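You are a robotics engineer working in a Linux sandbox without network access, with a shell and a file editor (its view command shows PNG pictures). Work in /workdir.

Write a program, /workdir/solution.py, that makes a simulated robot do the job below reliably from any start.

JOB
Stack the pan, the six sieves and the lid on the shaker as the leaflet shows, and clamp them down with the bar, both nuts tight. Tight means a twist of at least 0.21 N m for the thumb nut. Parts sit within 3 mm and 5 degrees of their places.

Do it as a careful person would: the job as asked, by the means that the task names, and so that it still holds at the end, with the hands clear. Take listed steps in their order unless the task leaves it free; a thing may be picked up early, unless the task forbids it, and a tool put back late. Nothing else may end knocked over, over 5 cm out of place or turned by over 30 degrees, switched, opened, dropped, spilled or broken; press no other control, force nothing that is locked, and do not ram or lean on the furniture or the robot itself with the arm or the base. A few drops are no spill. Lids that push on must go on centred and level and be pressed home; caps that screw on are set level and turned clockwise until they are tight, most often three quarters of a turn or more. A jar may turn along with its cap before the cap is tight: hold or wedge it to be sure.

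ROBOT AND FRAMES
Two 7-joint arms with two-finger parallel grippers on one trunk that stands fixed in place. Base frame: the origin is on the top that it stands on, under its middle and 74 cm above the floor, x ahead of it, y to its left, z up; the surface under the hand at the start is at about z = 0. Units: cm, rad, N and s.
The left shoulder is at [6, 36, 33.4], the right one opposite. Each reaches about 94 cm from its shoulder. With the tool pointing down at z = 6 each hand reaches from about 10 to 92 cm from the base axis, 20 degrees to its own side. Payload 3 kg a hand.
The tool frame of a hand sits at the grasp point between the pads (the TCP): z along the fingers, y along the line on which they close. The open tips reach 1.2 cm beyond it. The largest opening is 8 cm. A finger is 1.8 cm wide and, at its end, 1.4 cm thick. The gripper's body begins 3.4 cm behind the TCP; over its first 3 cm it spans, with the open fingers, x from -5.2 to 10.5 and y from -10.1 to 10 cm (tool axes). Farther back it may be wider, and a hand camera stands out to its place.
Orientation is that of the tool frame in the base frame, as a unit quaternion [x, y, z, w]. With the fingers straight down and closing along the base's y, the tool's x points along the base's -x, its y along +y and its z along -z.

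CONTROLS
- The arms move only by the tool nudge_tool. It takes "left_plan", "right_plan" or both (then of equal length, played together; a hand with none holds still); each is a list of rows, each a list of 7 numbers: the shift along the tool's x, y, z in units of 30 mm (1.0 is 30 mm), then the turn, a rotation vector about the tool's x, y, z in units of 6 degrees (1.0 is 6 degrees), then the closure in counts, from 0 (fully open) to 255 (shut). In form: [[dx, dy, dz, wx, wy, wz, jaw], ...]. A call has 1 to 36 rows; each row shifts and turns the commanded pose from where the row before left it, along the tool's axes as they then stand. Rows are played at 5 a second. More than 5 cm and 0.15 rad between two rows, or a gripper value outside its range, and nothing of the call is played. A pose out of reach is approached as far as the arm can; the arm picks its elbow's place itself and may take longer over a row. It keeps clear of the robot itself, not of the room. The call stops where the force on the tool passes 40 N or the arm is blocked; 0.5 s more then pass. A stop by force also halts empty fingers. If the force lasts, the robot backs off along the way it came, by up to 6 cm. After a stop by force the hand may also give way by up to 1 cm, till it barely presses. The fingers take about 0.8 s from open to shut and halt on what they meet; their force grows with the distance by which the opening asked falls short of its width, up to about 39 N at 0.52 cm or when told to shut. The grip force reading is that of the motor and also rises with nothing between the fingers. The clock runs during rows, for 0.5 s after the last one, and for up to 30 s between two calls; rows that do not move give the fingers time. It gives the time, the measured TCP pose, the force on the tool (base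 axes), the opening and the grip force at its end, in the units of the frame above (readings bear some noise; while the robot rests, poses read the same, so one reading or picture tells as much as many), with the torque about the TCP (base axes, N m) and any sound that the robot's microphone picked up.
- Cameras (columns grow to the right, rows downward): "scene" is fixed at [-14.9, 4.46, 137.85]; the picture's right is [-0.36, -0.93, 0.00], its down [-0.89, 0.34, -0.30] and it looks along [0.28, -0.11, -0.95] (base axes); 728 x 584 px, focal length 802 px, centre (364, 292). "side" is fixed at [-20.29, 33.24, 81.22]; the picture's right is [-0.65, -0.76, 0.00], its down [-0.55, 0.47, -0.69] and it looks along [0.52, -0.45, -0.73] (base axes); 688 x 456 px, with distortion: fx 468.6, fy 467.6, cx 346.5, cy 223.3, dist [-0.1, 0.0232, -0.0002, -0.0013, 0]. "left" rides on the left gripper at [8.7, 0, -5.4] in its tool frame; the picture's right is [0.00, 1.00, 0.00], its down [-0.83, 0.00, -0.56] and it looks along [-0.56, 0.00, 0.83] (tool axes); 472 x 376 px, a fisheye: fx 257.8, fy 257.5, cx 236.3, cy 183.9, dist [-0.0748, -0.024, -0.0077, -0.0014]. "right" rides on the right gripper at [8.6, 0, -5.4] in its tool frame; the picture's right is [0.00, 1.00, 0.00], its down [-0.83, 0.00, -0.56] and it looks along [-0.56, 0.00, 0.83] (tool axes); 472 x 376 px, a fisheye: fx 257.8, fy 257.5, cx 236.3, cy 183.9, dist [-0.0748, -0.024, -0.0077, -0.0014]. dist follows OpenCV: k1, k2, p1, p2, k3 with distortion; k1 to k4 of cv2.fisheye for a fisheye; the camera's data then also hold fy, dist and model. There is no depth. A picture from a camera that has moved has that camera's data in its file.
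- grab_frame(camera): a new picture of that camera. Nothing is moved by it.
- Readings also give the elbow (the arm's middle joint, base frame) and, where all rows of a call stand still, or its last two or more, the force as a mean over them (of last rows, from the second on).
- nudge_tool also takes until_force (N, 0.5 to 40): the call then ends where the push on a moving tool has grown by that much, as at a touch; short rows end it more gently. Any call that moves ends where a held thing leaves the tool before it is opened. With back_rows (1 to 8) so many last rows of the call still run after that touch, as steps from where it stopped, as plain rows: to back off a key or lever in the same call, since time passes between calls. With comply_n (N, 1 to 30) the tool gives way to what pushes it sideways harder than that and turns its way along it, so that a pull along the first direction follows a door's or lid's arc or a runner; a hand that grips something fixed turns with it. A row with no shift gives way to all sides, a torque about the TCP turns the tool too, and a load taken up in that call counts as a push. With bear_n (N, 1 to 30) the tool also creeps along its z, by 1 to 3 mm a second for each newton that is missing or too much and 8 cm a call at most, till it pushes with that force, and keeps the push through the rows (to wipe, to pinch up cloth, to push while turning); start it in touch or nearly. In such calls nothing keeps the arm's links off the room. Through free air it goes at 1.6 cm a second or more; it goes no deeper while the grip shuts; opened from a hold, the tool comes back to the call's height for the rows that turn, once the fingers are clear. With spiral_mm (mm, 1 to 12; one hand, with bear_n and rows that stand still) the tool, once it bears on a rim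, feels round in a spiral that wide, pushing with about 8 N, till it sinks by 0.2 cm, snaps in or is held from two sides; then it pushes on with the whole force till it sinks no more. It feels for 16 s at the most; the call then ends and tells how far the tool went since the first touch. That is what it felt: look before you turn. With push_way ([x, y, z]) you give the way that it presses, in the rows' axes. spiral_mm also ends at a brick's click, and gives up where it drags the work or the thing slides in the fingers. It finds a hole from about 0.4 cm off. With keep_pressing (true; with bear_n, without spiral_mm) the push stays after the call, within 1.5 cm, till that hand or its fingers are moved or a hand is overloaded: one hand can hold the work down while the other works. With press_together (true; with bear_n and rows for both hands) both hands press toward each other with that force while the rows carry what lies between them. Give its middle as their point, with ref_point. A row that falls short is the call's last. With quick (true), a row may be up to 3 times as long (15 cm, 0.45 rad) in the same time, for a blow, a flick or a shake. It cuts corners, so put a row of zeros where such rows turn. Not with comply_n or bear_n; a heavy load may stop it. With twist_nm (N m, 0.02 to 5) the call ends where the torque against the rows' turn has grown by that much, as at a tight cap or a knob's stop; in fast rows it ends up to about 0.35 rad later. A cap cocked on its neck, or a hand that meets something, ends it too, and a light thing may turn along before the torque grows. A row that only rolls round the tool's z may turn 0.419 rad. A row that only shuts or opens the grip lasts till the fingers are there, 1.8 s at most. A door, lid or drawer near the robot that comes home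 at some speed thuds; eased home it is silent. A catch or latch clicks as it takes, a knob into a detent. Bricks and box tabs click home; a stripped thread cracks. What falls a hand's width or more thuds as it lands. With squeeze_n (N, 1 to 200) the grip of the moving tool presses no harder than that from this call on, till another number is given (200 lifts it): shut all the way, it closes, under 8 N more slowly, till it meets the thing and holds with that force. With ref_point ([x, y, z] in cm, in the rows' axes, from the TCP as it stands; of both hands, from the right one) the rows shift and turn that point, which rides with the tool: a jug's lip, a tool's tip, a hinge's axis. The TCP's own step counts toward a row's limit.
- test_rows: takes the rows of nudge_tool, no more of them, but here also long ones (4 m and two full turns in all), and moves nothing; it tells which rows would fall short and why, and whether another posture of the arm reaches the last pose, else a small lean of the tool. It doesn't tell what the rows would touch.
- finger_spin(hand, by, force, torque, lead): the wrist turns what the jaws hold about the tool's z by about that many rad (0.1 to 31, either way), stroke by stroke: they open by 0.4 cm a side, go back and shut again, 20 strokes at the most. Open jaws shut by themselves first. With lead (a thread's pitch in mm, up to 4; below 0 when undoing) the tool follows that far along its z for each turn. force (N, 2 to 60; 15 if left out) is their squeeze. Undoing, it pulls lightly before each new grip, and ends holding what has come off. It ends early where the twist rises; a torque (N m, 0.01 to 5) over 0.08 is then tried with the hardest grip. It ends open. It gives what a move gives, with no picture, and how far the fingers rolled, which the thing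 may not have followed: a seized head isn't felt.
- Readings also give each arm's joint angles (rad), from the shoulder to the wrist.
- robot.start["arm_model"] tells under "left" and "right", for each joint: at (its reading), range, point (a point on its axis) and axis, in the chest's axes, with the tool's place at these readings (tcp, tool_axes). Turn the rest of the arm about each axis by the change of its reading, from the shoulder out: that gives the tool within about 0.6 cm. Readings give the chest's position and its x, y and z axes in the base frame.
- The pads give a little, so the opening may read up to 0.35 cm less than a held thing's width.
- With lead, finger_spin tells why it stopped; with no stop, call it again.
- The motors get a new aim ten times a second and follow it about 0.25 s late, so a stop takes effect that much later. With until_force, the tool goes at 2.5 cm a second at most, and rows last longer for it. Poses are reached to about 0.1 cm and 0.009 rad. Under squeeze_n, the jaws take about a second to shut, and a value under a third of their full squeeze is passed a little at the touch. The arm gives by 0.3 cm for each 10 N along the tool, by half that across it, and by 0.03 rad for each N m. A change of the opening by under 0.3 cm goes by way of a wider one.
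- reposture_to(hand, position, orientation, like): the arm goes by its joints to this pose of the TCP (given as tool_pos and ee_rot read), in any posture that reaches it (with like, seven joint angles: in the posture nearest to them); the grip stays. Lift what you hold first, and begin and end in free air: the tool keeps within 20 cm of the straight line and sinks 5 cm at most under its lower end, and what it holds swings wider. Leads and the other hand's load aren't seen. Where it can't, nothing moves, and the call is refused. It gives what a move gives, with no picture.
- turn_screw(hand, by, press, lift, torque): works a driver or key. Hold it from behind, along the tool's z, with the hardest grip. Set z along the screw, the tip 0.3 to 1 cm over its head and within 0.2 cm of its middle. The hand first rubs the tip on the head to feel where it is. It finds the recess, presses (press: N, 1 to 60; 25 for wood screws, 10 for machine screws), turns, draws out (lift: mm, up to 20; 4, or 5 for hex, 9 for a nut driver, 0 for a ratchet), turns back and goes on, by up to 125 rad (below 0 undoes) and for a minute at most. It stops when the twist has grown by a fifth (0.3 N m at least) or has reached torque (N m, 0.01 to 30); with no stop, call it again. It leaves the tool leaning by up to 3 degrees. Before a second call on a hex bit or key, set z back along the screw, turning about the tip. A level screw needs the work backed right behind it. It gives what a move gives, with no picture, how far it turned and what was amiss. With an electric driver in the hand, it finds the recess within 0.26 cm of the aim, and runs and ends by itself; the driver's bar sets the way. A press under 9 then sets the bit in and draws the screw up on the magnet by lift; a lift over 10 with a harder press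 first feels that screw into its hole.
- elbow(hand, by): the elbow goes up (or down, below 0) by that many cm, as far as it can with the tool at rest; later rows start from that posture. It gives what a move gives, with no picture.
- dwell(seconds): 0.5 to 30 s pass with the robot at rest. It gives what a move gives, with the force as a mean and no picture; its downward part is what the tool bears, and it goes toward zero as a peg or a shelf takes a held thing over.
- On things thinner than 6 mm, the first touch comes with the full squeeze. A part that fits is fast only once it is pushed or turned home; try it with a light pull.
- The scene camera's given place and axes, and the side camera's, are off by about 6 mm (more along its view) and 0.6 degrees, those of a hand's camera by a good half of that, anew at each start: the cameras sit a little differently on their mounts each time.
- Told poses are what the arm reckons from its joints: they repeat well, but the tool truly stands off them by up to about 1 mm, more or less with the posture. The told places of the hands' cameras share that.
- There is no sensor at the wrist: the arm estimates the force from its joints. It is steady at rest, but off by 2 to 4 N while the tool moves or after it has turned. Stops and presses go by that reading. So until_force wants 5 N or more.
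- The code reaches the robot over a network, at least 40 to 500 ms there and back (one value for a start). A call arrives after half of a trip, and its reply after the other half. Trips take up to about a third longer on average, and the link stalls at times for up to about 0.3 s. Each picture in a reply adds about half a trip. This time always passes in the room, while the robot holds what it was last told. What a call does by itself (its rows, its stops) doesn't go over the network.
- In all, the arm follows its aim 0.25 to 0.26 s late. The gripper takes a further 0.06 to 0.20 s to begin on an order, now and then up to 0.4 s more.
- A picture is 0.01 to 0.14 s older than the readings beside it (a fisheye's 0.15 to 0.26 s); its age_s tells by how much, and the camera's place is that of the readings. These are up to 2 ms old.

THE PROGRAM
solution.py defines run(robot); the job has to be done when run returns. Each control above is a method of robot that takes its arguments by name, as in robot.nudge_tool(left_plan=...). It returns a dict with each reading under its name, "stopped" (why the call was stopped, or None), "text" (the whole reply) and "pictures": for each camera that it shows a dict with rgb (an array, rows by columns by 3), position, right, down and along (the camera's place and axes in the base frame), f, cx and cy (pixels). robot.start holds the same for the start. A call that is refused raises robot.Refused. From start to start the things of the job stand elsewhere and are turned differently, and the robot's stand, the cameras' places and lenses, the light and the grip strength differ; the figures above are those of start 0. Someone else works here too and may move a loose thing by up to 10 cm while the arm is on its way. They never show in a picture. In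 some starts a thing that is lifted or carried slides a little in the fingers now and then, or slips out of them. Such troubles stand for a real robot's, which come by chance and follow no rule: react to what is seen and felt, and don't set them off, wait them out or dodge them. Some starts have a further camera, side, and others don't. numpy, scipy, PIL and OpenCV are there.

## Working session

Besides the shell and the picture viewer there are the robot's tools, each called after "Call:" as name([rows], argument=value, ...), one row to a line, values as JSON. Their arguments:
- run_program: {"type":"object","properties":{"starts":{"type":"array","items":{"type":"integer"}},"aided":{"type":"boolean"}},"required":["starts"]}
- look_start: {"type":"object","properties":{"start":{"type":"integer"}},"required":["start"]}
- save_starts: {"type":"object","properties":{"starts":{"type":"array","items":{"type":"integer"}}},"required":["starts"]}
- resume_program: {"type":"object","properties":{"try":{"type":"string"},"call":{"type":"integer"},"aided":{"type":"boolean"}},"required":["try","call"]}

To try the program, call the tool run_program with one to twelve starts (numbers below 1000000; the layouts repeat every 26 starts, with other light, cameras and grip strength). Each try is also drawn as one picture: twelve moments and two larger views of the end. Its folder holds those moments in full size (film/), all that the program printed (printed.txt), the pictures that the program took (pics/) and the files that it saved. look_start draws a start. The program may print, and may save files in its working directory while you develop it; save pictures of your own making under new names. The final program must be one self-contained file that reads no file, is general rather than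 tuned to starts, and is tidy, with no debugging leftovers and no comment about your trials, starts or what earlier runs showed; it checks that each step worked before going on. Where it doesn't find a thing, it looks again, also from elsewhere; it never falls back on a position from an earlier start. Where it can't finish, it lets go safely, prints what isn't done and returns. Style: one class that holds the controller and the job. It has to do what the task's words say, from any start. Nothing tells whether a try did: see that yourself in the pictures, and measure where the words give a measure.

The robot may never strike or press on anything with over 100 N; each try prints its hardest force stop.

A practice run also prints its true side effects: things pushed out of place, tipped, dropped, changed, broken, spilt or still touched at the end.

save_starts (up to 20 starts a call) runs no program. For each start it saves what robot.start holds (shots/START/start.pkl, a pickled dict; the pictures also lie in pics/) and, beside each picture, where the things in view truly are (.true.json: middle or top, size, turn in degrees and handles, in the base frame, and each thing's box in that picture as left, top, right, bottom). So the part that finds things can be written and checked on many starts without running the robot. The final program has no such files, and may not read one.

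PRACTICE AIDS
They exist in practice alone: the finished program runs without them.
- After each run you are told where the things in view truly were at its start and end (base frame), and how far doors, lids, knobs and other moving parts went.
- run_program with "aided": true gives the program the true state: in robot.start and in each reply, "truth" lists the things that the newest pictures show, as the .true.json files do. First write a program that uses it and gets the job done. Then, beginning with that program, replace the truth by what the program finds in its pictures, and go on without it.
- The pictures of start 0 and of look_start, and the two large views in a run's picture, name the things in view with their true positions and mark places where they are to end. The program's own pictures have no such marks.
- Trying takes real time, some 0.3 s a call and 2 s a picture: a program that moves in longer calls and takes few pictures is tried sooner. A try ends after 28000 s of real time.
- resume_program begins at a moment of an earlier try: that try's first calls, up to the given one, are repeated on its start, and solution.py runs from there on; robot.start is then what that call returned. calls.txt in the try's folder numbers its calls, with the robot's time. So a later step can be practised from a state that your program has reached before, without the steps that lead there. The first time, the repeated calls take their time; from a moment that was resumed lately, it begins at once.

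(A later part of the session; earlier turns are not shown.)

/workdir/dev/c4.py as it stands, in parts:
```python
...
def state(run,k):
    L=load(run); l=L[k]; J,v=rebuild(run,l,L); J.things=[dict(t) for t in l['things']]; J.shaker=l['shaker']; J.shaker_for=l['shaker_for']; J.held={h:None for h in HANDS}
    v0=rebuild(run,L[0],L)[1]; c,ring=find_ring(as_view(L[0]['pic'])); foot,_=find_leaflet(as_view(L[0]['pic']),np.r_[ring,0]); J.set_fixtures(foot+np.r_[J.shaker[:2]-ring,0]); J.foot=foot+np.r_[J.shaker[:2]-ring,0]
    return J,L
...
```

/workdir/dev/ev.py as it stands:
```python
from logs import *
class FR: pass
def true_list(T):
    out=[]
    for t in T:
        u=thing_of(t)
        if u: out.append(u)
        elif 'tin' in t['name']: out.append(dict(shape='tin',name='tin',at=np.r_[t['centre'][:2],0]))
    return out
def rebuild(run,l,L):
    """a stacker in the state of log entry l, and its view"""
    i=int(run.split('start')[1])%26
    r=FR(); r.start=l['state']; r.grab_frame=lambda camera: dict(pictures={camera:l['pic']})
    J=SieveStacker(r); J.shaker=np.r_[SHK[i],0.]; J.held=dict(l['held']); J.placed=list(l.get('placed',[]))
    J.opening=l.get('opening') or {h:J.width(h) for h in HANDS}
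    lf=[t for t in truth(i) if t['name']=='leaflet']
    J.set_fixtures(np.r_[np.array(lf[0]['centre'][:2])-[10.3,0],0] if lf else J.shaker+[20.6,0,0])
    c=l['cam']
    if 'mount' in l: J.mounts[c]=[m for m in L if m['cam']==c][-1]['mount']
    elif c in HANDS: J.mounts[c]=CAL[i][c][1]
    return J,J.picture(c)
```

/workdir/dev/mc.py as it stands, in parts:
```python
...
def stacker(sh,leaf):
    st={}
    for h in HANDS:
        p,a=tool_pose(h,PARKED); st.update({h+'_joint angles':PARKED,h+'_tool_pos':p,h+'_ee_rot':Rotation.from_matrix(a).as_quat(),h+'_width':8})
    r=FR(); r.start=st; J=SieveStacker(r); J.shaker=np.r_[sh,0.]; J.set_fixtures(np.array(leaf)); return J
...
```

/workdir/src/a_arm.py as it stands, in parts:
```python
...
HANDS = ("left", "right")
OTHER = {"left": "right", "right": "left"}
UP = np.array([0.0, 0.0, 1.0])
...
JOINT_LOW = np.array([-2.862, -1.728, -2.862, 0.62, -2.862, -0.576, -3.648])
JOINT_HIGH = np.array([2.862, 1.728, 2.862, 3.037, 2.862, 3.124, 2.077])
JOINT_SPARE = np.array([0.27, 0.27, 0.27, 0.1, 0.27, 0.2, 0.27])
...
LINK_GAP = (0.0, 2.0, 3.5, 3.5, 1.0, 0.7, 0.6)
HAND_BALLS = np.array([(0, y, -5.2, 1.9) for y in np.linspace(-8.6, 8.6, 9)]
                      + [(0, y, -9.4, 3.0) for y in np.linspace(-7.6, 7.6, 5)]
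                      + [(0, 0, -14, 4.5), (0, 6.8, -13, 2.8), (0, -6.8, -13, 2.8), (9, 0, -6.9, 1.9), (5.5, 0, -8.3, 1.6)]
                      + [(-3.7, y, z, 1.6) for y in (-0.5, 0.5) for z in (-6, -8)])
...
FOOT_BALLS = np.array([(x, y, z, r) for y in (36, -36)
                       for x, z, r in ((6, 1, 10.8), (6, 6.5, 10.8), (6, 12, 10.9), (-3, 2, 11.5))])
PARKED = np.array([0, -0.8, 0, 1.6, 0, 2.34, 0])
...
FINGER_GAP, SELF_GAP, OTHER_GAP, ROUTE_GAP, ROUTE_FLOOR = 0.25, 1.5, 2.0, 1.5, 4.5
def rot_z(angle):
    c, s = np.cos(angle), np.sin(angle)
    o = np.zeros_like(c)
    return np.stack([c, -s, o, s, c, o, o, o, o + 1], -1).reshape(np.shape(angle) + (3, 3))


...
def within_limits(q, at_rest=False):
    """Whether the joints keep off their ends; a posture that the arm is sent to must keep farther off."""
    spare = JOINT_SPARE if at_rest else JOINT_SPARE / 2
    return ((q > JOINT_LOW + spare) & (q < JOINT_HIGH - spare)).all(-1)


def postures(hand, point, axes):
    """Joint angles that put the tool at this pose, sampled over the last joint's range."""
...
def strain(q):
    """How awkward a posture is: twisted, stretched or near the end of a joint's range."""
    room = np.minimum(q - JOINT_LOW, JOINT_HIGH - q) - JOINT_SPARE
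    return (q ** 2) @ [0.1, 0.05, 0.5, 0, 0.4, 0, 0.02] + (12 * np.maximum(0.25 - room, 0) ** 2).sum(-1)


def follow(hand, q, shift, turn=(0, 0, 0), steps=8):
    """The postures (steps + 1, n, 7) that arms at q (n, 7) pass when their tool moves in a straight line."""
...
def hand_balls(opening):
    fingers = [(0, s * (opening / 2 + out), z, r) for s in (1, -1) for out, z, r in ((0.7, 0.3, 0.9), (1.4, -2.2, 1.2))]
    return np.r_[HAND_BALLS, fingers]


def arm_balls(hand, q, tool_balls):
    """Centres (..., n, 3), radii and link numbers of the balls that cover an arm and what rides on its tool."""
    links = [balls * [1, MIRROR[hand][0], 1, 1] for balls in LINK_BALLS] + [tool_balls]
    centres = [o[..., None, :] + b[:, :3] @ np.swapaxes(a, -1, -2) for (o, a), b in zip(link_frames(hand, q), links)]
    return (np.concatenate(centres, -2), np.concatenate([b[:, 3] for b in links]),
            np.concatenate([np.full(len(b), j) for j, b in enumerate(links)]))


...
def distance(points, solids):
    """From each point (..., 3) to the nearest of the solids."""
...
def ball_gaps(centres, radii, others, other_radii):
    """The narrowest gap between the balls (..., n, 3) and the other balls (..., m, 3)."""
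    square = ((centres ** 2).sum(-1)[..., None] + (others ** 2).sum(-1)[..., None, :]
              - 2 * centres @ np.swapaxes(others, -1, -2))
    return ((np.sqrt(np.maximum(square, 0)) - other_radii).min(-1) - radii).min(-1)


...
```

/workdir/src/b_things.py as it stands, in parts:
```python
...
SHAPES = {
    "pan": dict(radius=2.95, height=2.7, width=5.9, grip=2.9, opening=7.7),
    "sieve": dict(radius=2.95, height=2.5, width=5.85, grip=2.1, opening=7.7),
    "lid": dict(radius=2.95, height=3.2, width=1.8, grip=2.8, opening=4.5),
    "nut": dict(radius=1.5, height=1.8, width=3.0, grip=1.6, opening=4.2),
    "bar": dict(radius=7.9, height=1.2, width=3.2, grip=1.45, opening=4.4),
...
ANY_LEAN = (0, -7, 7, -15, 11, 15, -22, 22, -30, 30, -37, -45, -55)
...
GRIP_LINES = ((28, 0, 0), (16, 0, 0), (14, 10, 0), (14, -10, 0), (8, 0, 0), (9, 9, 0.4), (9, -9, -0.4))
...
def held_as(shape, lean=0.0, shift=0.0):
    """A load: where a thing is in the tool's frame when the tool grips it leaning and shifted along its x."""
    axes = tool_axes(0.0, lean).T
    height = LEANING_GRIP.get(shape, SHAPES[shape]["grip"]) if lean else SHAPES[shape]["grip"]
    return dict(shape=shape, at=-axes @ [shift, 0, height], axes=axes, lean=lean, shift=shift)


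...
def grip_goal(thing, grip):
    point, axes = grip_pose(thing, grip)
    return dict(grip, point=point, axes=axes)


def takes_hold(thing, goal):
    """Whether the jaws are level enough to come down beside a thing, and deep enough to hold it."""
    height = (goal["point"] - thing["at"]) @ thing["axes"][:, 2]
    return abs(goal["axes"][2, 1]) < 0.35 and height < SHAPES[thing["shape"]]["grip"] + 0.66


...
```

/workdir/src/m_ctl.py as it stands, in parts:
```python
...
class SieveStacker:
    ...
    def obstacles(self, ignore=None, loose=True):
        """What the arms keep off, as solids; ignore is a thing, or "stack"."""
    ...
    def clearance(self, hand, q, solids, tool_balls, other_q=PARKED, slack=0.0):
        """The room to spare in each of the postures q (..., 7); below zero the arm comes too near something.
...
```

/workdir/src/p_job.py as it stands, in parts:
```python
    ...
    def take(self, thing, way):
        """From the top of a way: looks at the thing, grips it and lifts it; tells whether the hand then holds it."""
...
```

```bash
cd /workdir/dev; cat > d23.py <<'E'
from d20 import *
def parts(J,h,q,S,tb):
    c,r,l=arm_balls(h,q,tb); fing=np.arange(len(l))>=len(l)-len(tb)+len(HAND_BALLS)
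    room=np.minimum(distance(c,S),np.where(fing,np.inf,c[...,2]))-r-np.where(fing,FINGER_GAP,np.take(LINK_GAP,l))
    o,orr,_=arm_balls(OTHER[h],PARKED,hand_balls(8)); far,near=l>=5,l<2
    return np.stack([room[...,l==6].min(-1),room[...,(l>0)&(l<6)].min(-1),ball_gaps(c,r,o,orr+OTHER_GAP),ball_gaps(c[...,far,:],r[far],c[...,near,:],r[near]+SELF_GAP),ball_gaps(c[...,l==6,:],r[l==6],FOOT_BALLS[:,:3],FOOT_BALLS[:,3]),ball_gaps(c[...,(l>=3)&(l<6),:],r[(l>=3)&(l<6)],FOOT_BALLS[:,:3],FOOT_BALLS[:,3])],-1)
def survey(J,t,leans=(0,-7,7,-15,11,15,18,-22,22,26,-30,30,37,45,-37,-45,-55),n=25):
    S=J.obstacles(t); tb=hand_balls(SHAPES[t['shape']]['opening']); R=[]
    for h,lean,spin in product(HANDS,leans,range(0,360,5)):
        g=grip_goal(t,dict(load=held_as(t['shape'],np.radians(lean)),spin=np.radians(spin),roll=0,floor=.05,opening=SHAPES[t['shape']]['opening']))
        q=postures(h,g['point'],g['axes'])
        if not len(q): continue
        P=parts(J,h,q,S,tb); k=P.min(1).argmax(); R.append((P[k].min(),h,lean,spin,takes_hold(t,g),P[k],q[k],(P.min(1)>0).sum(),len(q),within_limits(q[k],True)))
    for r in sorted(R,key=lambda r:-r[0])[:n]: print(round(r[0],2),*r[1:])
if __name__=='__main__':
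    J,L=state('047_start119',12)
    t=[t for t in J.things if t['name']=='purple'][0]; print(t['at'])
    print('hand/obst links/obst other self hand/foot links/foot'); survey(J,t,n=40)
E
python d23.py
```

```text
[14.98 48.58  0.  ]
hand/obst links/obst other self hand/foot links/foot
0.72 left 11 230 True [ 0.72  7.39 41.17  6.77  0.73  4.34] [-0.67  0.4  -0.51  2.84 -2.35 -0.19 -1.09] 55 109 True
0.71 left 11 225 True [ 0.76  7.11 40.17  2.51  0.71  1.6 ] [ 2.67 -0.41  2.38  2.94 -1.95 -0.21 -1.63] 55 106 False
0.53 left 15 230 True [ 0.53  6.27 40.03  6.74  1.21  5.33] [ 2.71 -0.5   2.42  2.82 -2.21 -0.32 -1.2 ] 41 89 False
0.52 left 11 235 True [ 0.52  7.7  41.75  6.77  0.76  4.34] [-0.77  0.4  -0.39  2.81 -2.5  -0.19 -0.84] 54 109 True
0.45 left 7 205 True [ 0.8   7.31 41.59  5.57  0.45  3.1 ] [-0.75  0.33 -0.37  2.86 -2.54 -0.07 -1.27] 26 52 True
0.39 left 11 220 True [ 0.39  6.87 40.44  5.31  0.71  4.1 ] [-0.53  0.4  -0.65  2.88 -2.19 -0.19 -1.42] 54 103 True
0.39 left 11 240 True [ 0.39  8.04 41.15  4.56  0.72  2.36] [-0.67  0.39 -0.61  2.91 -2.06 -0.2  -1.31] 52 111 True
0.38 left 18 230 True [ 0.38  5.52 39.64  7.16  1.58  6.06] [-0.31  0.59 -0.81  2.79 -2.17 -0.42 -1.2 ] 32 70 False
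0.36 left 15 235 True [ 0.36  6.73 41.48  7.6   1.25  5.34] [-0.73  0.46 -0.37  2.73 -2.64 -0.27 -0.62] 41 89 False
0.36 left 7 210 True [ 0.88  8.11 42.24  5.65  0.36  2.92] [-0.85  0.3  -0.38  2.93 -2.25 -0.04 -1.6 ] 26 53 True
0.3 left 11 245 True [ 0.3   8.4  42.32  6.74  0.71  4.3 ] [-0.86  0.39 -0.37  2.82 -2.43 -0.19 -0.8 ] 47 109 True
0.3 left 7 255 True [ 0.3   9.57 45.99  5.08  0.3   0.3 ] [-1.36  0.29 -0.07  2.97 -2.1  -0.01 -1.16] 37 53 False
0.29 left 7 215 True [ 0.97  8.2  43.02  4.81  0.29  1.29] [-0.97  0.28 -0.33  2.96 -2.11 -0.01 -1.7 ] 26 53 False
0.29 left 7 260 True [ 0.29  9.78 45.44  5.62  0.37  2.05] [-1.29  0.31 -0.1   2.93 -2.26 -0.04 -0.88] 40 53 True
0.28 left 7 235 True [ 0.67  8.81 44.18  4.82  0.28  0.74] [-1.12  0.28 -0.24  2.97 -2.09 -0.02 -1.45] 27 54 False
0.28 left 7 265 True [ 0.28  9.99 45.82  5.28  0.47  2.21] [-1.34  0.32 -0.06  2.92 -2.29 -0.04 -0.77] 41 52 True
0.26 left 11 250 True [ 0.26  8.77 42.33  6.69  0.71  3.72] [-0.87  0.38 -0.44  2.87 -2.23 -0.19 -0.98] 44 106 True
0.25 left 7 250 True [ 0.34  9.37 45.46  5.08  0.25  0.43] [-1.29  0.29 -0.12  2.97 -2.09 -0.01 -1.24] 30 54 False
0.25 left 15 240 True [ 0.25  7.21 41.88  7.57  1.21  5.32] [-0.8   0.45 -0.33  2.73 -2.65 -0.27 -0.55] 42 93 False
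0.25 left 7 230 True [ 0.89  8.63 42.74  5.79  0.25  3.32] [-0.93  0.33 -0.3   2.88 -2.43 -0.08 -1.06] 27 54 True
0.25 left 7 220 True [ 1.14  7.85 42.15  5.75  0.25  3.27] [-0.84  0.34 -0.31  2.85 -2.56 -0.09 -1.02] 27 54 True
0.24 left 7 240 True [ 0.51  8.99 43.91  5.79  0.24  1.91] [-1.09  0.3  -0.25  2.94 -2.19 -0.05 -1.24] 27 54 True
0.24 left 7 245 True [ 0.4   9.17 44.98  4.99  0.24  0.55] [-1.23  0.29 -0.16  2.97 -2.09 -0.02 -1.31] 28 54 False
0.23 left 7 225 True [ 1.18  8.47 43.82  4.42  0.23  0.57] [-1.08  0.28 -0.26  2.98 -2.06 -0.01 -1.63] 27 54 False
0.23 left 11 255 True [ 0.23  9.1  43.32  6.63  0.74  4.18] [-1.01  0.39 -0.25  2.82 -2.5  -0.18 -0.59] 44 106 True
0.23 left 11 270 True [ 0.23 10.12 44.89  5.88  0.56  3.87] [-1.22  0.38 -0.11  2.82 -2.53 -0.15 -0.37] 69 82 True
0.22 left 11 215 True [ 0.22  5.74 40.84  6.65  0.74  4.2 ] [-0.61  0.41 -0.43  2.79 -2.62 -0.18 -0.95] 56 102 False
0.22 left 11 260 True [ 0.22  9.44 43.36  6.56  0.8   3.43] [-1.01  0.37 -0.34  2.87 -2.25 -0.17 -0.84] 57 99 True
0.22 left 11 265 True [ 0.22  0.3  46.64  6.2   0.87  3.99] [-1.44  0.4   0.62  2.85  2.36 -0.16  1.43] 67 90 True
0.19 left 15 245 True [ 0.19  7.73 41.66  7.54  1.19  5.28] [ 2.38 -0.46  2.7   2.77 -2.46 -0.28 -0.73] 44 96 False
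0.17 left 15 275 True [ 0.17 10.6  43.01  5.95  0.49  1.42] [-0.97  0.43 -0.48  2.9  -2.02 -0.28 -0.91] 89 93 True
0.16 left 11 210 True [ 0.16  6.49 40.33  6.49  0.78  4.12] [-0.51  0.4  -0.6   2.85 -2.36 -0.17 -1.34] 54 96 True
0.15 left 15 250 True [ 0.15  8.26 42.72  7.53  1.18  5.22] [-0.92  0.45 -0.26  2.74 -2.65 -0.26 -0.44] 47 97 False
0.14 left 15 270 True [ 0.14  0.63 46.47  5.58  1.2   4.73] [-1.72  0.51  0.83  2.84  2.22 -0.26  1.57] 93 99 True
0.14 left 15 255 True [ 0.14  0.34 46.46  7.53  1.2   5.13] [ 1.73 -0.47 -2.64  2.74  2.63 -0.26  0.89] 54 100 False
0.14 left 15 225 True [ 0.14  5.5  40.85  7.55  1.19  5.29] [ 2.53 -0.46  2.71  2.73 -2.65 -0.27 -0.73] 40 86 False
0.14 left 15 265 True [ 0.14  9.7  41.    3.77  1.28  1.3 ] [-0.64  0.49 -0.72  2.91 -1.9  -0.37 -1.13] 90 102 True
0.13 left 15 260 True [ 0.13  9.23 41.98  7.47  1.23  4.17] [-0.81  0.45 -0.52  2.83 -2.2  -0.3  -0.88] 63 101 True
0.1 left 18 235 True [ 0.1   6.1  41.45  7.96  1.61  6.07] [-0.72  0.5  -0.34  2.69 -2.72 -0.33 -0.52] 33 72 False
0.09 left 18 275 True [ 0.09 10.7  43.91  6.84  0.75  5.16] [-1.09  0.47 -0.31  2.79 -2.33 -0.31 -0.55] 89 89 True
```

```bash
cd /workdir/dev; cat > d24.py <<'E'
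from d23 import *
def lines(J,t,LINES,leans=ANY_LEAN):
    S=J.obstacles(t); tb=hand_balls(SHAPES[t['shape']]['opening']); G=[]
    for h,lean,spin in product(HANDS,leans,range(0,360,10)):
        g=grip_goal(t,dict(load=held_as(t['shape'],np.radians(lean)),spin=np.radians(spin),roll=0,floor=.05,opening=SHAPES[t['shape']]['opening']))
        q=postures(h,g['point'],g['axes'])
        if not len(q): continue
        q=q[np.argsort(strain(q))[:60:3]]
        q=q[parts(J,h,q,S,tb).min(1)>0]
        if len(q): G.append((h,lean,spin,g,q))
    print(len(G),'goals')
    for rise,aside,ln in LINES:
        R=[];n=0
        for h,lean,spin,g,q in G:
            jaws=g['axes'][:,1]; back,turn=rise*UP+aside*np.cross(jaws,UP),-ln*jaws
            path=follow(h,q,back,turn,steps=int(np.linalg.norm(back)/2.5)+1); P=parts(J,h,path,S,tb).min(0)
            lim=np.minimum((np.minimum(path-JOINT_LOW,JOINT_HIGH-path)-JOINT_SPARE/2).min(0),np.minimum(path[-1]-JOINT_LOW,JOINT_HIGH-path[-1])-JOINT_SPARE)
            sc=np.minimum(P.min(1),10*lim.min(1)); k=sc.argmax(); n+=(sc>0).sum(); R.append((sc[k],h,lean,spin,P[k],lim[k].min().round(2),lim[k].argmin()))
        r=max(R,key=lambda r:r[0]); print((rise,aside,ln),n,round(r[0],2),*r[1:])
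if __name__=='__main__':
    J,L=state('047_start119',12)
    t=[t for t in J.things if t['name']=='purple'][0]
    lines(J,t,GRIP_LINES+((5,0,0),(4,0,0),(6,6,.2),(6,6,0),(6,3,0),(6,3,.2),(6,-3,0),(6,-6,-.2),(8,4,0),(8,-4,0),(9,9,0),(9,9,.2),(9,9,-.2),(5,9,0),(5,9,.2),(5,5,.3),(7,12,.2),(7,-12,0)))
E
python d24.py
```

```text
20 goals
(28, 0, 0) 0 -5.3 left 7 200 [ 0.58  8.   38.17 -5.3  -0.79 -2.3 ] -0.4 3
(16, 0, 0) 0 -3.29 left 7 210 [ 0.88  5.03 39.22 -3.29  0.14  3.17] -0.32 5
(14, 10, 0) 0 -5.11 left 22 280 [ 0.05  8.42 41.66 -5.11 -4.93  5.  ] -0.27 5
(14, -10, 0) 0 -2.91 left 7 260 [ 0.29  9.3  39.21  3.81  0.37  2.37] -0.29 5
(8, 0, 0) 0 -0.69 left 11 270 [ 0.23 10.12 39.21 -0.46  0.56  0.9 ] -0.07 5
(9, 9, 0.4) 0 -4.61 left 7 230 [ 0.89  8.63 39.2  -2.78 -4.61  2.08] -0.33 5
(9, -9, -0.4) 0 -0.12 left 7 220 [ 1.14  7.4  41.03  3.83  0.25  3.16] -0.01 3
(5, 0, 0) 20 0.23 left 11 270 [ 0.23  0.59 43.89  0.36  0.56  3.87] 0.03 5
(4, 0, 0) 51 0.39 left 11 220 [ 0.39  6.87 39.33  2.73  0.44  4.26] 0.05 5
(6, 6, 0.2) 0 -2.96 left 15 250 [ 0.15  8.26 39.39  1.18 -2.96  3.86] -0.22 5
(6, 6, 0) 0 -3.49 left 15 260 [ 0.13  9.23 39.69 -0.59 -3.49  3.16] -0.05 3
(6, 3, 0) 0 -1.28 left 15 260 [ 0.13  9.23 40.49  2.78 -1.28  4.86] -0.09 4
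(6, 3, 0.2) 0 -0.92 left 7 260 [ 0.29  0.32 43.91  0.34 -0.92  3.16] -0.08 5
(6, -3, 0) 1 0.03 left 7 210 [ 0.88  5.36 39.22  1.61  0.36  3.17] 0.0 5
(6, -6, -0.2) 60 0.72 left 11 230 [ 0.72  6.51 39.2   1.89  0.73  2.8 ] 0.08 3
(8, 4, 0) 0 -1.6 left 15 260 [ 0.13  9.23 39.22 -1.6  -1.48  3.86] -0.14 4
(8, -4, 0) 0 -0.7 left 7 210 [ 0.88  4.85 39.22  1.31  0.36  3.17] -0.07 5
(9, 9, 0) 0 -5.76 left 15 240 [ 0.25  6.08 39.59 -4.07 -5.13  3.03] -0.58 4
(9, 9, 0.2) 0 -4.58 left 11 230 [ 0.72  6.   39.21 -3.54 -4.58  3.59] -0.45 4
(9, 9, -0.2) 0 -6.57 left 11 220 [ 0.39  5.98 39.21 -6.57 -6.13  0.9 ] -0.64 4
(5, 9, 0) 0 -6.5 left 15 260 [ 0.13  0.71 46.29 -4.53 -6.5   0.61] -0.4 4
(5, 9, 0.2) 0 -5.91 left 15 250 [ 0.15  8.26 39.71 -0.85 -5.91  1.8 ] -0.11 5
(5, 5, 0.3) 0 -2.06 left 15 250 [ 0.15  8.18 41.41  3.03 -1.95  5.22] -0.21 5
(7, 12, 0.2) 0 -7.45 left 15 240 [ 0.25  7.21 39.2  -4.75 -7.45  0.87] -0.16 5
(7, -12, 0) 0 -1.37 left 7 260 [ 0.29  0.24 44.31  5.63  0.37  3.16] -0.14 5
```

```bash
cd /workdir/dev; cat > d25.py <<'E'
from d23 import *
from mc import stacker
LINES=GRIP_LINES+((5,0,0),(6,-6,-.2),(6,6,.2),(6,-6,0),(6,6,0),(6,-3,-.1),(6,3,.1),(5,-9,-.3),(5,9,.3),(6,-8,-.2),(6,8,.2),(7,-7,-.3),(7,7,.3))
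def table(J,t,leans=ANY_LEAN):
    S=J.obstacles(t); tb=hand_balls(SHAPES[t['shape']]['opening']); G=[]
    for h,lean,spin in product(HANDS,leans,range(0,360,10)):
        g=grip_goal(t,dict(load=held_as(t['shape'],np.radians(lean)),spin=np.radians(spin),roll=0,floor=.05,opening=SHAPES[t['shape']]['opening']))
        if not takes_hold(t,g): continue
        q=postures(h,g['point'],g['axes'])
        if not len(q): continue
        q=q[np.argsort(strain(q))[:60:3]]
        q=q[J.clearance(h,q,S,tb)>0]
        if len(q): G.append((h,q,np.tile(g['axes'][:,1],(len(q),1))))
    out=np.zeros(len(LINES),int)
    for h in HANDS:
        g=[x for x in G if x[0]==h]
        if not g: continue
        q=np.concatenate([x[1] for x in g]); jaws=np.concatenate([x[2] for x in g]); k=np.random.default_rng(0).permutation(len(q))[:400]; q,jaws=q[k],jaws[k]
        for i,(rise,aside,ln) in enumerate(LINES):
            back,turn=rise*UP+aside*np.cross(jaws,UP),-ln*jaws
            path=follow(h,q,back,turn,steps=int(np.linalg.norm(back[0])/2.5)+1)
            out[i]+=((J.clearance(h,path,S,tb).min(0)>0)&within_limits(path).all(0)&within_limits(path[-1],True)).sum()
    return len(G),out
def trial(a):
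    shape,r,ang=a; J=stacker(np.array([31,46.5]),np.array([51.6,46.5,0]))
    t=dict(shape=shape,name=shape,at=np.r_[6,36,0]+r*rot_z(np.radians(ang))[:,0],axes=np.eye(3)); J.things=[t]
    if distance(t['at'],J.fixtures)<SHAPES[shape]['radius']+.5: return a,None,None
    return a,t['at'],table(J,t)
if __name__=='__main__':
    from multiprocessing import Pool
    print(LINES)
    with Pool(2) as p:
        for a,at,o in p.imap(trial,list(product(('sieve','nut','lid'),(14,15.5,17),(-70,-35,-10,15,35,55,75)))): print(a,at,o)
E
time python d25.py
```

```text
((28, 0, 0), (16, 0, 0), (14, 10, 0), (14, -10, 0), (8, 0, 0), (9, 9, 0.4), (9, -9, -0.4), (5, 0, 0), (6, -6, -0.2), (6, 6, 0.2), (6, -6, 0), (6, 6, 0), (6, -3, -0.1), (6, 3, 0.1), (5, -9, -0.3), (5, 9, 0.3), (6, -8, -0.2), (6, 8, 0.2), (7, -7, -0.3), (7, 7, 0.3))
('sieve', 14, -70) [10.79 22.84  0.  ] (36, array([ 29,  40, 154, 108, 253, 132, 114, 267, 118, 150, 113, 159, 145, 145, 128, 152, 112, 167, 117, 140]))
('sieve', 14, -35) [17.47 27.97  0.  ] (45, array([ 72, 156, 240, 117, 290, 189, 117, 301, 126, 216, 121, 236, 104, 217, 148, 194, 138, 238, 119, 200]))
('sieve', 14, -10) [19.79 33.57  0.  ] (5, array([4, 4, 0, 0, 2, 0, 0, 4, 0, 0, 0, 0, 0, 0, 0, 0, 0, 0, 0, 0]))
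('sieve', 14, 15) [19.52 39.62  0.  ] (0, array([0, 0, 0, 0, 0, 0, 0, 0, 0, 0, 0, 0, 0, 0, 0, 0, 0, 0, 0, 0]))
('sieve', 14, 35) [17.47 44.03  0.  ] (0, array([0, 0, 0, 0, 0, 0, 0, 0, 0, 0, 0, 0, 0, 0, 0, 0, 0, 0, 0, 0]))
('sieve', 14, 55) [14.03 47.47  0.  ] (6, array([ 0,  0,  0,  0,  0,  0,  0,  0,  0,  0,  0,  0,  0,  0, 12,  0,  0,  0,  0,  0]))
('sieve', 14, 75) [ 9.62 49.52  0.  ] (20, array([ 27,  39, 111,   0,  98,  92,   0, 104,   0, 101,   0, 119,   0, 102,  24, 104,   0, 116,   0,  92]))
('sieve', 15.5, -70) [11.3  21.43  0.  ] (123, array([ 38,  72, 229, 149, 278, 162, 114, 332, 213, 223, 164, 229, 189, 227, 301, 235, 230, 255, 156, 187]))
('sieve', 15.5, -35) [18.7  27.11  0.  ] (148, array([123, 185, 271, 127, 276, 172, 132, 333, 194, 245, 153, 294, 202, 262, 254, 235, 203, 256, 151, 199]))
('sieve', 15.5, -10) [21.26 33.31  0.  ] (27, array([ 4, 17, 48,  7, 31, 23,  8, 42, 14, 32,  8, 53, 16, 28, 10, 32, 10, 49, 12, 27]))
('sieve', 15.5, 15) None None
('sieve', 15.5, 35) [18.7  44.89  0.  ] (0, array([0, 0, 0, 0, 0, 0, 0, 0, 0, 0, 0, 0, 0, 0, 0, 0, 0, 0, 0, 0]))
('sieve', 15.5, 55) [14.89 48.7   0.  ] (26, array([  3,   0,  35,   0,   2,   6,   2,  38,  72,  19,   0,  37,  26,  16, 150,  20,  72,  21,  36,  12]))
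('sieve', 15.5, 75) [10.01 50.97  0.  ] (72, array([ 34,  31, 105,   2,  58,  63,   2,  93,  54,  90,   3, 116,  43,  81, 123,  96,  62, 101,  35,  66]))
('sieve', 17, -70) [11.81 20.03  0.  ] (201, array([ 39, 109, 235, 158, 294, 147, 120, 359, 216, 214, 188, 254, 281, 285, 293, 226, 240, 244, 191, 175]))
('sieve', 17, -35) [19.93 26.25  0.  ] (233, array([171, 243, 312, 136, 310, 206, 118, 362, 168, 269, 160, 331, 268, 301, 232, 291, 185, 305, 151, 227]))
('sieve', 17, -10) [22.74 33.05  0.  ] (40, array([ 48,  82, 185,  23, 120,  84,  21, 145,  30, 140,  28, 196,  31, 134,  34, 154,  28, 165,  23, 107]))
('sieve', 17, 15) None None
('sieve', 17, 35) [19.93 45.75  0.  ] (3, array([0, 0, 0, 0, 0, 0, 0, 0, 0, 0, 0, 0, 0, 0, 0, 0, 0, 0, 0, 0]))
('sieve', 17, 55) [15.75 49.93  0.  ] (41, array([  5,   6,  38,   0,  14,  22,  10,  63,  79,  36,   9,  41,  40,  27, 155,  52,  99,  32,  60,  33]))
('sieve', 17, 75) [10.4  52.42  0.  ] (117, array([ 36,  41, 120,   5,  69,  75,   9,  99,  45,  95,  13, 132,  62,  87,  98, 115,  54, 119,  42,  79]))
('nut', 14, -70) [10.79 22.84  0.  ] (45, array([ 35,  41, 222, 116, 295, 179, 123, 321, 131, 209, 122, 222, 132, 202, 143, 217, 123, 233, 126, 192]))
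('nut', 14, -35) [17.47 27.97  0.  ] (49, array([ 95, 177, 257, 115, 286, 178, 115, 311, 126, 222, 120, 240, 103, 227, 158, 201, 135, 225, 117, 201]))
('nut', 14, -10) [19.79 33.57  0.  ] (6, array([ 1,  7, 41,  0, 12,  7,  0, 19,  0, 30,  0, 44,  0, 26,  0, 30,  0, 34,  0,  9]))
('nut', 14, 15) [19.52 39.62  0.  ] (0, array([0, 0, 0, 0, 0, 0, 0, 0, 0, 0, 0, 0, 0, 0, 0, 0, 0, 0, 0, 0]))
('nut', 14, 35) [17.47 44.03  0.  ] (0, array([0, 0, 0, 0, 0, 0, 0, 0, 0, 0, 0, 0, 0, 0, 0, 0, 0, 0, 0, 0]))
('nut', 14, 55) [14.03 47.47  0.  ] (5, array([ 0,  0,  0,  0,  0,  0,  0,  0,  0,  0,  0,  0,  0,  0, 14,  0,  0,  0,  0,  0]))
('nut', 14, 75) [ 9.62 49.52  0.  ] (23, array([ 43,  47, 130,   0, 104, 104,   0, 127,   0, 125,   0, 147,   0, 124,  31, 127,   0, 137,   0, 109]))
('nut', 15.5, -70) [11.3  21.43  0.  ] (127, array([ 39,  58, 239, 142, 258, 154,  89, 315, 216, 219, 158, 233, 175, 225, 288, 233, 221, 249, 147, 176]))
('nut', 15.5, -35) [18.7  27.11  0.  ] (148, array([130, 190, 275, 130, 283, 185, 135, 347, 210, 252, 158, 288, 214, 251, 257, 251, 209, 264, 169, 207]))
('nut', 15.5, -10) [21.26 33.31  0.  ] (28, array([ 5, 26, 72,  8, 41, 27,  8, 65, 30, 60,  9, 78, 20, 49, 10, 60, 10, 75, 23, 33]))
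('nut', 15.5, 15) [20.97 40.01  0.  ] (0, array([0, 0, 0, 0, 0, 0, 0, 0, 0, 0, 0, 0, 0, 0, 0, 0, 0, 0, 0, 0]))
('nut', 15.5, 35) [18.7  44.89  0.  ] (0, array([0, 0, 0, 0, 0, 0, 0, 0, 0, 0, 0, 0, 0, 0, 0, 0, 0, 0, 0, 0]))
('nut', 15.5, 55) [14.89 48.7   0.  ] (20, array([  4,   0,  35,   0,   3,   8,   4,  43,  57,  19,   0,  36,  24,  16, 115,  20,  71,  22,  14,  12]))
('nut', 15.5, 75) [10.01 50.97  0.  ] (72, array([ 33,  37, 111,   2,  61,  69,   0, 106,  65,  96,   3, 120,  51,  90, 126, 101,  53, 105,  31,  73]))
('nut', 17, -70) [11.81 20.03  0.  ] (201, array([ 44, 104, 243, 155, 305, 151, 106, 371, 201, 214, 176, 261, 309, 293, 295, 236, 236, 255, 167, 183]))
('nut', 17, -35) [19.93 26.25  0.  ] (237, array([149, 217, 285, 133, 288, 193, 121, 342, 168, 261, 147, 302, 290, 278, 215, 277, 180, 284, 143, 218]))
('nut', 17, -10) [22.74 33.05  0.  ] (47, array([ 34,  66, 137,  23, 101,  70,  21, 133,  47, 101,  31, 150,  70,  99,  36, 112,  29, 127,  32,  84]))
('nut', 17, 15) None None
('nut', 17, 35) [19.93 45.75  0.  ] (4, array([0, 0, 0, 0, 0, 0, 0, 1, 0, 0, 0, 0, 2, 0, 0, 0, 0, 0, 0, 0]))
('nut', 17, 55) [15.75 49.93  0.  ] (27, array([ 8, 10, 48,  0, 16, 23,  8, 70, 70, 47,  7, 50, 48, 35, 84, 54, 81, 52, 44, 28]))
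('nut', 17, 75) [10.4  52.42  0.  ] (118, array([ 39,  43, 131,   4,  63,  65,  17,  98,  51,  96,  12, 141,  84,  79, 108, 121,  54, 129,  62,  68]))
('lid', 14, -70) [10.79 22.84  0.  ] (60, array([ 40,  46, 269, 130, 326, 230, 138, 387, 146, 262, 141, 285, 153, 263, 134, 269, 138, 290, 142, 252]))
('lid', 14, -35) [17.47 27.97  0.  ] (56, array([102, 196, 334, 112, 342, 227, 109, 372, 120, 281, 112, 336, 106, 303, 127, 284, 126, 323, 115, 246]))
('lid', 14, -10) [19.79 33.57  0.  ] (20, array([ 8, 17, 75,  9, 19, 24,  8, 50, 16, 62, 10, 80,  8, 43, 13, 60, 14, 71,  8, 30]))
('lid', 14, 15) [19.52 39.62  0.  ] (0, array([0, 0, 0, 0, 0, 0, 0, 0, 0, 0, 0, 0, 0, 0, 0, 0, 0, 0, 0, 0]))
('lid', 14, 35) [17.47 44.03  0.  ] (0, array([0, 0, 0, 0, 0, 0, 0, 0, 0, 0, 0, 0, 0, 0, 0, 0, 0, 0, 0, 0]))
('lid', 14, 55) [14.03 47.47  0.  ] (8, array([ 3,  1, 42,  0,  5,  9,  0, 13,  0, 20,  0, 42,  0, 19,  0, 24,  0, 38,  0, 12]))
('lid', 14, 75) [ 9.62 49.52  0.  ] (24, array([ 38,  46, 170,   0, 107, 116,   0, 128,   0, 138,   0, 187,   0, 131,   0, 150,   0, 176,   0, 119]))
('lid', 15.5, -70) [11.3  21.43  0.  ] (124, array([ 33,  38, 256, 136, 269, 177, 107, 330, 147, 239, 150, 255, 204, 273, 274, 247, 191, 269, 123, 205]))
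('lid', 15.5, -35) [18.7  27.11  0.  ] (144, array([140, 195, 281, 126, 305, 201, 123, 344, 166, 255, 145, 289, 201, 282, 241, 260, 193, 274, 139, 214]))
('lid', 15.5, -10) [21.26 33.31  0.  ] (62, array([ 21,  48, 119,  20,  68,  48,  21,  91,  32,  89,  22, 131,  23,  77,  30,  99,  29, 112,  23,  55]))
('lid', 15.5, 15) None None
('lid', 15.5, 35) [18.7  44.89  0.  ] (18, array([ 0,  0,  0,  0,  0,  0,  0,  0, 14,  0,  0,  0,  1,  0,  3,  0, 15,  0,  1,  0]))
('lid', 15.5, 55) [14.89 48.7   0.  ] (36, array([  3,   1,  52,   0,   6,  12,   0,  16,  20,  24,   0,  56,   1,  18, 134,  32,  43,  42,  13,  13]))
('lid', 15.5, 75) [10.01 50.97  0.  ] (64, array([ 38,  40, 107,   0,  60,  66,   0,  65,  16,  84,   0, 122,  29,  76, 118,  97,  45, 102,  10,  68]))
('lid', 17, -70) [11.81 20.03  0.  ] (208, array([ 48,  80, 263, 145, 303, 172, 113, 357, 171, 234, 156, 278, 292, 307, 242, 238, 186, 267, 144, 191]))
('lid', 17, -35) [19.93 26.25  0.  ] (228, array([177, 230, 320, 125, 338, 219, 121, 373, 153, 269, 142, 329, 305, 313, 214, 297, 160, 313, 129, 239]))
('lid', 17, -10) [22.74 33.05  0.  ] (69, array([ 60,  84, 163,  41, 110,  80,  39, 138,  55, 123,  45, 182,  65, 113,  53, 139,  46, 152,  42,  97]))
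('lid', 17, 15) None None
('lid', 17, 35) [19.93 45.75  0.  ] (15, array([0, 0, 0, 0, 0, 0, 3, 6, 9, 0, 0, 0, 0, 0, 0, 0, 0, 0, 0, 0]))
('lid', 17, 55) [15.75 49.93  0.  ] (68, array([  4,   7,  44,   4,  10,  14,   8,  23,  32,  25,  13,  48,   4,  15, 113,  36,  44,  38,  13,  13]))
('lid', 17, 75) [10.4  52.42  0.  ] (107, array([ 49,  53, 124,   5,  84,  89,   6,  96,  34, 106,  11, 135,  71,  98, 132, 115,  48, 124,  18,  93]))
real	4m2.257s
user	6m18.390s
sys	1m4.087s
```

```bash
cd /workdir; cat runs/047_start117/printed.txt | cut -c1-400; n=$(grep -n 'DROP' runs/047_start117/moves.txt | tail -1 | cut -d: -f1); sed -n "$((n-25)),$((n+75))p" runs/047_start117/moves.txt | cut -c1-220
```

```text
FELT 65 4 True [-0.01  0.17  0.11]
DROP 83 nudge [21.73, 21.21, 7.08]
The sieve slipped out of the right hand.
NOTAKE purple 84; FALLEN ok pan [20.7 21.1  1.3] tilt 1 0.64 pic 23
DROP 267 nudge [48.31, 40.11, 26.26]
The bar slipped out of the left hand.
NOTAKE bar 267; NOTAKE bar 275; NOTAKE bar 282; NOTAKE bar 293; NOTAKE bar 304; NOTAKE bar 314; NOTAKE bar 325; NOTAKE bar 333; NOTAKE bar 345; NOTAKE bar 356; NOTAKE bar 366; NOTAKE bar 376; NOTAKE bar 386; NOTAKE bar 396; NOTAKE bar 404; NOTAKE bar 416; Stopped: the bar could not be picked up. Not done: bar, nut, nut.
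clock 771 calls 418 pics 122 cpu 244
250 nudge r [31.06, 16.39, 23.73] w 1.71 F [0.9, 0.9, -1.2] t435 dt0.8  
251 nudge r [31.1, 16.48, 22.34] w 1.71 F [-0.2, -1.3, 0.6] t438 dt3.5 stopped in row 14 (right hand): the force on the tool changed by as much as was asked; the 
TOUCH True [ 0.04  0.05 -0.07]
252 nudge r [31.1, 16.47, 22.33] w 3.01 F [0.0, -0.9, -0.7] t439 dt1.0  
253 nudge r [31.02, 16.37, 29.4] w 3.01 F [1.1, 0.0, -1.7] t441 dt1.6  
254 nudge r [30.92, 16.45, 29.38] w 3.01 F [1.9, -0.9, -1.0] t442 dt0.7  
255 PIC 50 right inspect_seat
INSPECT lid 0.18 (array([ 0.02,  0.03, -0.08]), 'tilt', np.float64(0.6), 'match', 0.71) 
256 nudge r [30.94, 16.43, 30.99] w 3.01 F [-0.7, 0.7, -3.1] t443 dt1.1  
FIND bar bar[48.5 35.3] {} 0
257 repos r [19.66, -36.02, 73.27] w 3.01 F [2.0, 1.5, -1.1] t446 dt3.4 dq0.00  
258 repos l [48.38, 40.12, 29.48] w 7.04 F [4.2, 4.1, -0.6] t449 dt2.9 dq0.02  
REACH fetch ('left', array([48.38, 40.12,  1.46]), 'lean', 0, False, array([ 0.,  0., 28.]), np.float64(3.8)) cpu 0.8
259 nudge l [48.37, 40.09, 29.48] w 4.4 F [5.0, 5.0, -1.9] t451 dt1.6  
260 PIC 51 left take
   note + [] - []
261 nudge l [48.29, 40.17, 8.44] w 4.4 F [3.0, 3.5, -1.9] t454 dt3.7  
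262 PIC 52 left examine
   note + [] - []
EXAMINE True bar[48.5 35.4] [48.52 35.41  0.05] 
263 nudge l [48.36, 40.23, 5.04] w 4.4 F [3.3, 4.3, -2.1] t457 dt3.0  
264 nudge l [48.33, 40.2, 1.48] w 4.4 F [-1.2, -0.8, 0.1] t460 dt2.2  
265 nudge l [48.31, 40.2, 1.48] w 3.16 F [-1.3, -0.5, -0.6] t461 dt1.6  
266 nudge l [48.33, 40.16, 8.46] w 3.16 F [-0.7, -1.9, -3.7] t462 dt1.4  
267 nudge l [48.31, 40.11, 26.26] w 0.0 F [-1.2, -0.7, -1.6] t464 dt1.9 stopped in row 6 (left hand): the held thing left the tool; the commanded pose is now the  
!! DROP 267 nudge [48.31, 40.11, 26.26]
TAKE bar False
!! NOTAKE bar
268 repos l [43.84, 38.11, 53.35] w 0.0 F [-1.0, -0.6, -3.0] t466 dt1.8 dq0.01  
269 repos l [19.66, 36.02, 73.31] w 0.0 F [-0.5, -2.0, -0.4] t468 dt1.9 dq0.00  
270 PIC 53 scene searches
   note + [] - []
271 PIC 54 left searches
   note + ['bar[47.7 38.3]'] - []
272 PIC 55 right searches
   note + [] - []
FIND bar bar[47.7 38.3] {} 0
273 repos l [47.71, 38.48, 30.22] w 0.0 F [-2.0, -0.4, -1.3] t477 dt8.6 dq0.02  
REACH fetch ('left', array([47.72, 38.47,  2.2 ]), 'lean', -15, True, array([ 0.,  0., 28.]), np.float64(5.7)) cpu 0.2
274 nudge l [47.7, 38.49, 30.22] w 4.43 F [-1.4, -0.9, -1.3] t478 dt1.2  
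275 PIC 56 left take
   note + [] - ['bar[47.7 38.3]']
TAKE bar False
!! NOTAKE bar
276 repos l [19.63, 36.02, 73.29] w 4.43 F [-1.9, -2.1, 1.5] t482 dt4.1 dq0.01  
277 PIC 57 scene searches
   note + [] - []
278 PIC 58 left searches
   note + ['bar[47.4 38.2]'] - []
279 PIC 59 right searches
   note + [] - []
FIND bar bar[47.4 38.2] {} 0
280 repos l [47.51, 40.42, 30.28] w 4.43 F [-3.7, -4.3, 3.4] t490 dt7.6 dq0.01  
REACH fetch ('left', array([47.55, 40.43,  2.34]), 'lean', -15, True, array([ 0.,  0., 28.]), np.float64(5.7)) cpu 0.1
281 nudge l [47.52, 40.43, 30.32] w 4.43 F [-4.0, -4.1, 3.1] t490 dt0.8  
282 PIC 60 left take
   note + [] - ['bar[47.4 38.2]']
TAKE bar False
!! NOTAKE bar
283 repos l [19.7, 36.0, 73.3] w 4.43 F [-2.6, -2.2, 0.6] t495 dt4.7 dq0.00  
284 PIC 61 scene searches
   note + [] - []
285 PIC 62 left searches
   note + ['bar[48.6 38.3]'] - []
286 PIC 63 right searches
   note + [] - []
FIND bar bar[48.6 38.3] {} 0
287 repos l [47.91, 46.67, 47.78] w 4.43 F [-0.8, -1.0, -1.0] t503 dt7.6 dq0.01  
288 repos l [47.73, 49.99, 17.04] w 4.43 F [1.3, -0.2, 0.6] t505 dt1.9 dq0.01  
REACH fetch ('left', array([48.48, 40.07,  3.01]), 'lean', 0, True, array([-0.79,  9.97, 14.  ]), np.float64(5.6)) cpu 0.2
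289 nudge l [47.74, 50.0, 17.05] w 4.43 F [0.7, -0.5, 0.1] t505 dt0.8  
290 PIC 64 left take
   note + [] - []
291 nudge l [48.18, 44.11, 8.69] w 4.43 F [-0.2, -0.2, -0.3] t508 dt3.1  
292 PIC 65 left examine
   note + [] - []
EXAMINE False bar[48.6 38.3] [48.61 38.32  1.27] 
293 nudge l [47.64, 50.09, 17.06] w 4.43 F [0.3, -0.6, -1.6] t512 dt3.5  
TAKE bar False
!! NOTAKE bar
294 repos l [47.83, 46.71, 47.92] w 4.43 F [-0.9, -0.5, -0.9] t514 dt2.0 dq0.00  
295 repos l [19.66, 35.96, 73.35] w 4.43 F [-0.5, -0.5, -2.9] t516 dt2.1 dq0.00  
296 PIC 66 scene searches
   note + [] - []
297 PIC 67 left searches
   note + ['bar[48.6 38.2]'] - []
298 PIC 68 right searches
   note + [] - []
FIND bar bar[48.6 38.2] {} 0
299 repos l [48.58, 40.23, 30.93] w 4.43 F [-3.1, -3.4, 0.9] t525 dt9.1 dq0.03  
REACH fetch ('left', array([48.57, 40.17,  2.92]), 'lean', 0, True, array([ 0.,  0., 28.]), np.float64(5.3)) cpu 0.2
300 nudge l [48.56, 40.21, 30.93] w 4.43 F [-3.5, -4.1, 0.1] t526 dt0.8  
301 PIC 69 left take
   note + [] - []
302 nudge l [48.59, 40.16, 9.93] w 4.43 F [-3.7, -5.5, 1.7] t530 dt3.9  
303 PIC 70 left examine
   note + [] - []
EXAMINE False bar[48.6 38.2] [48.56 38.18  1.47] 
304 nudge l [48.54, 40.19, 30.95] w 4.43 F [-4.5, -4.0, -0.9] t534 dt3.6  
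TAKE bar False
!! NOTAKE bar
```

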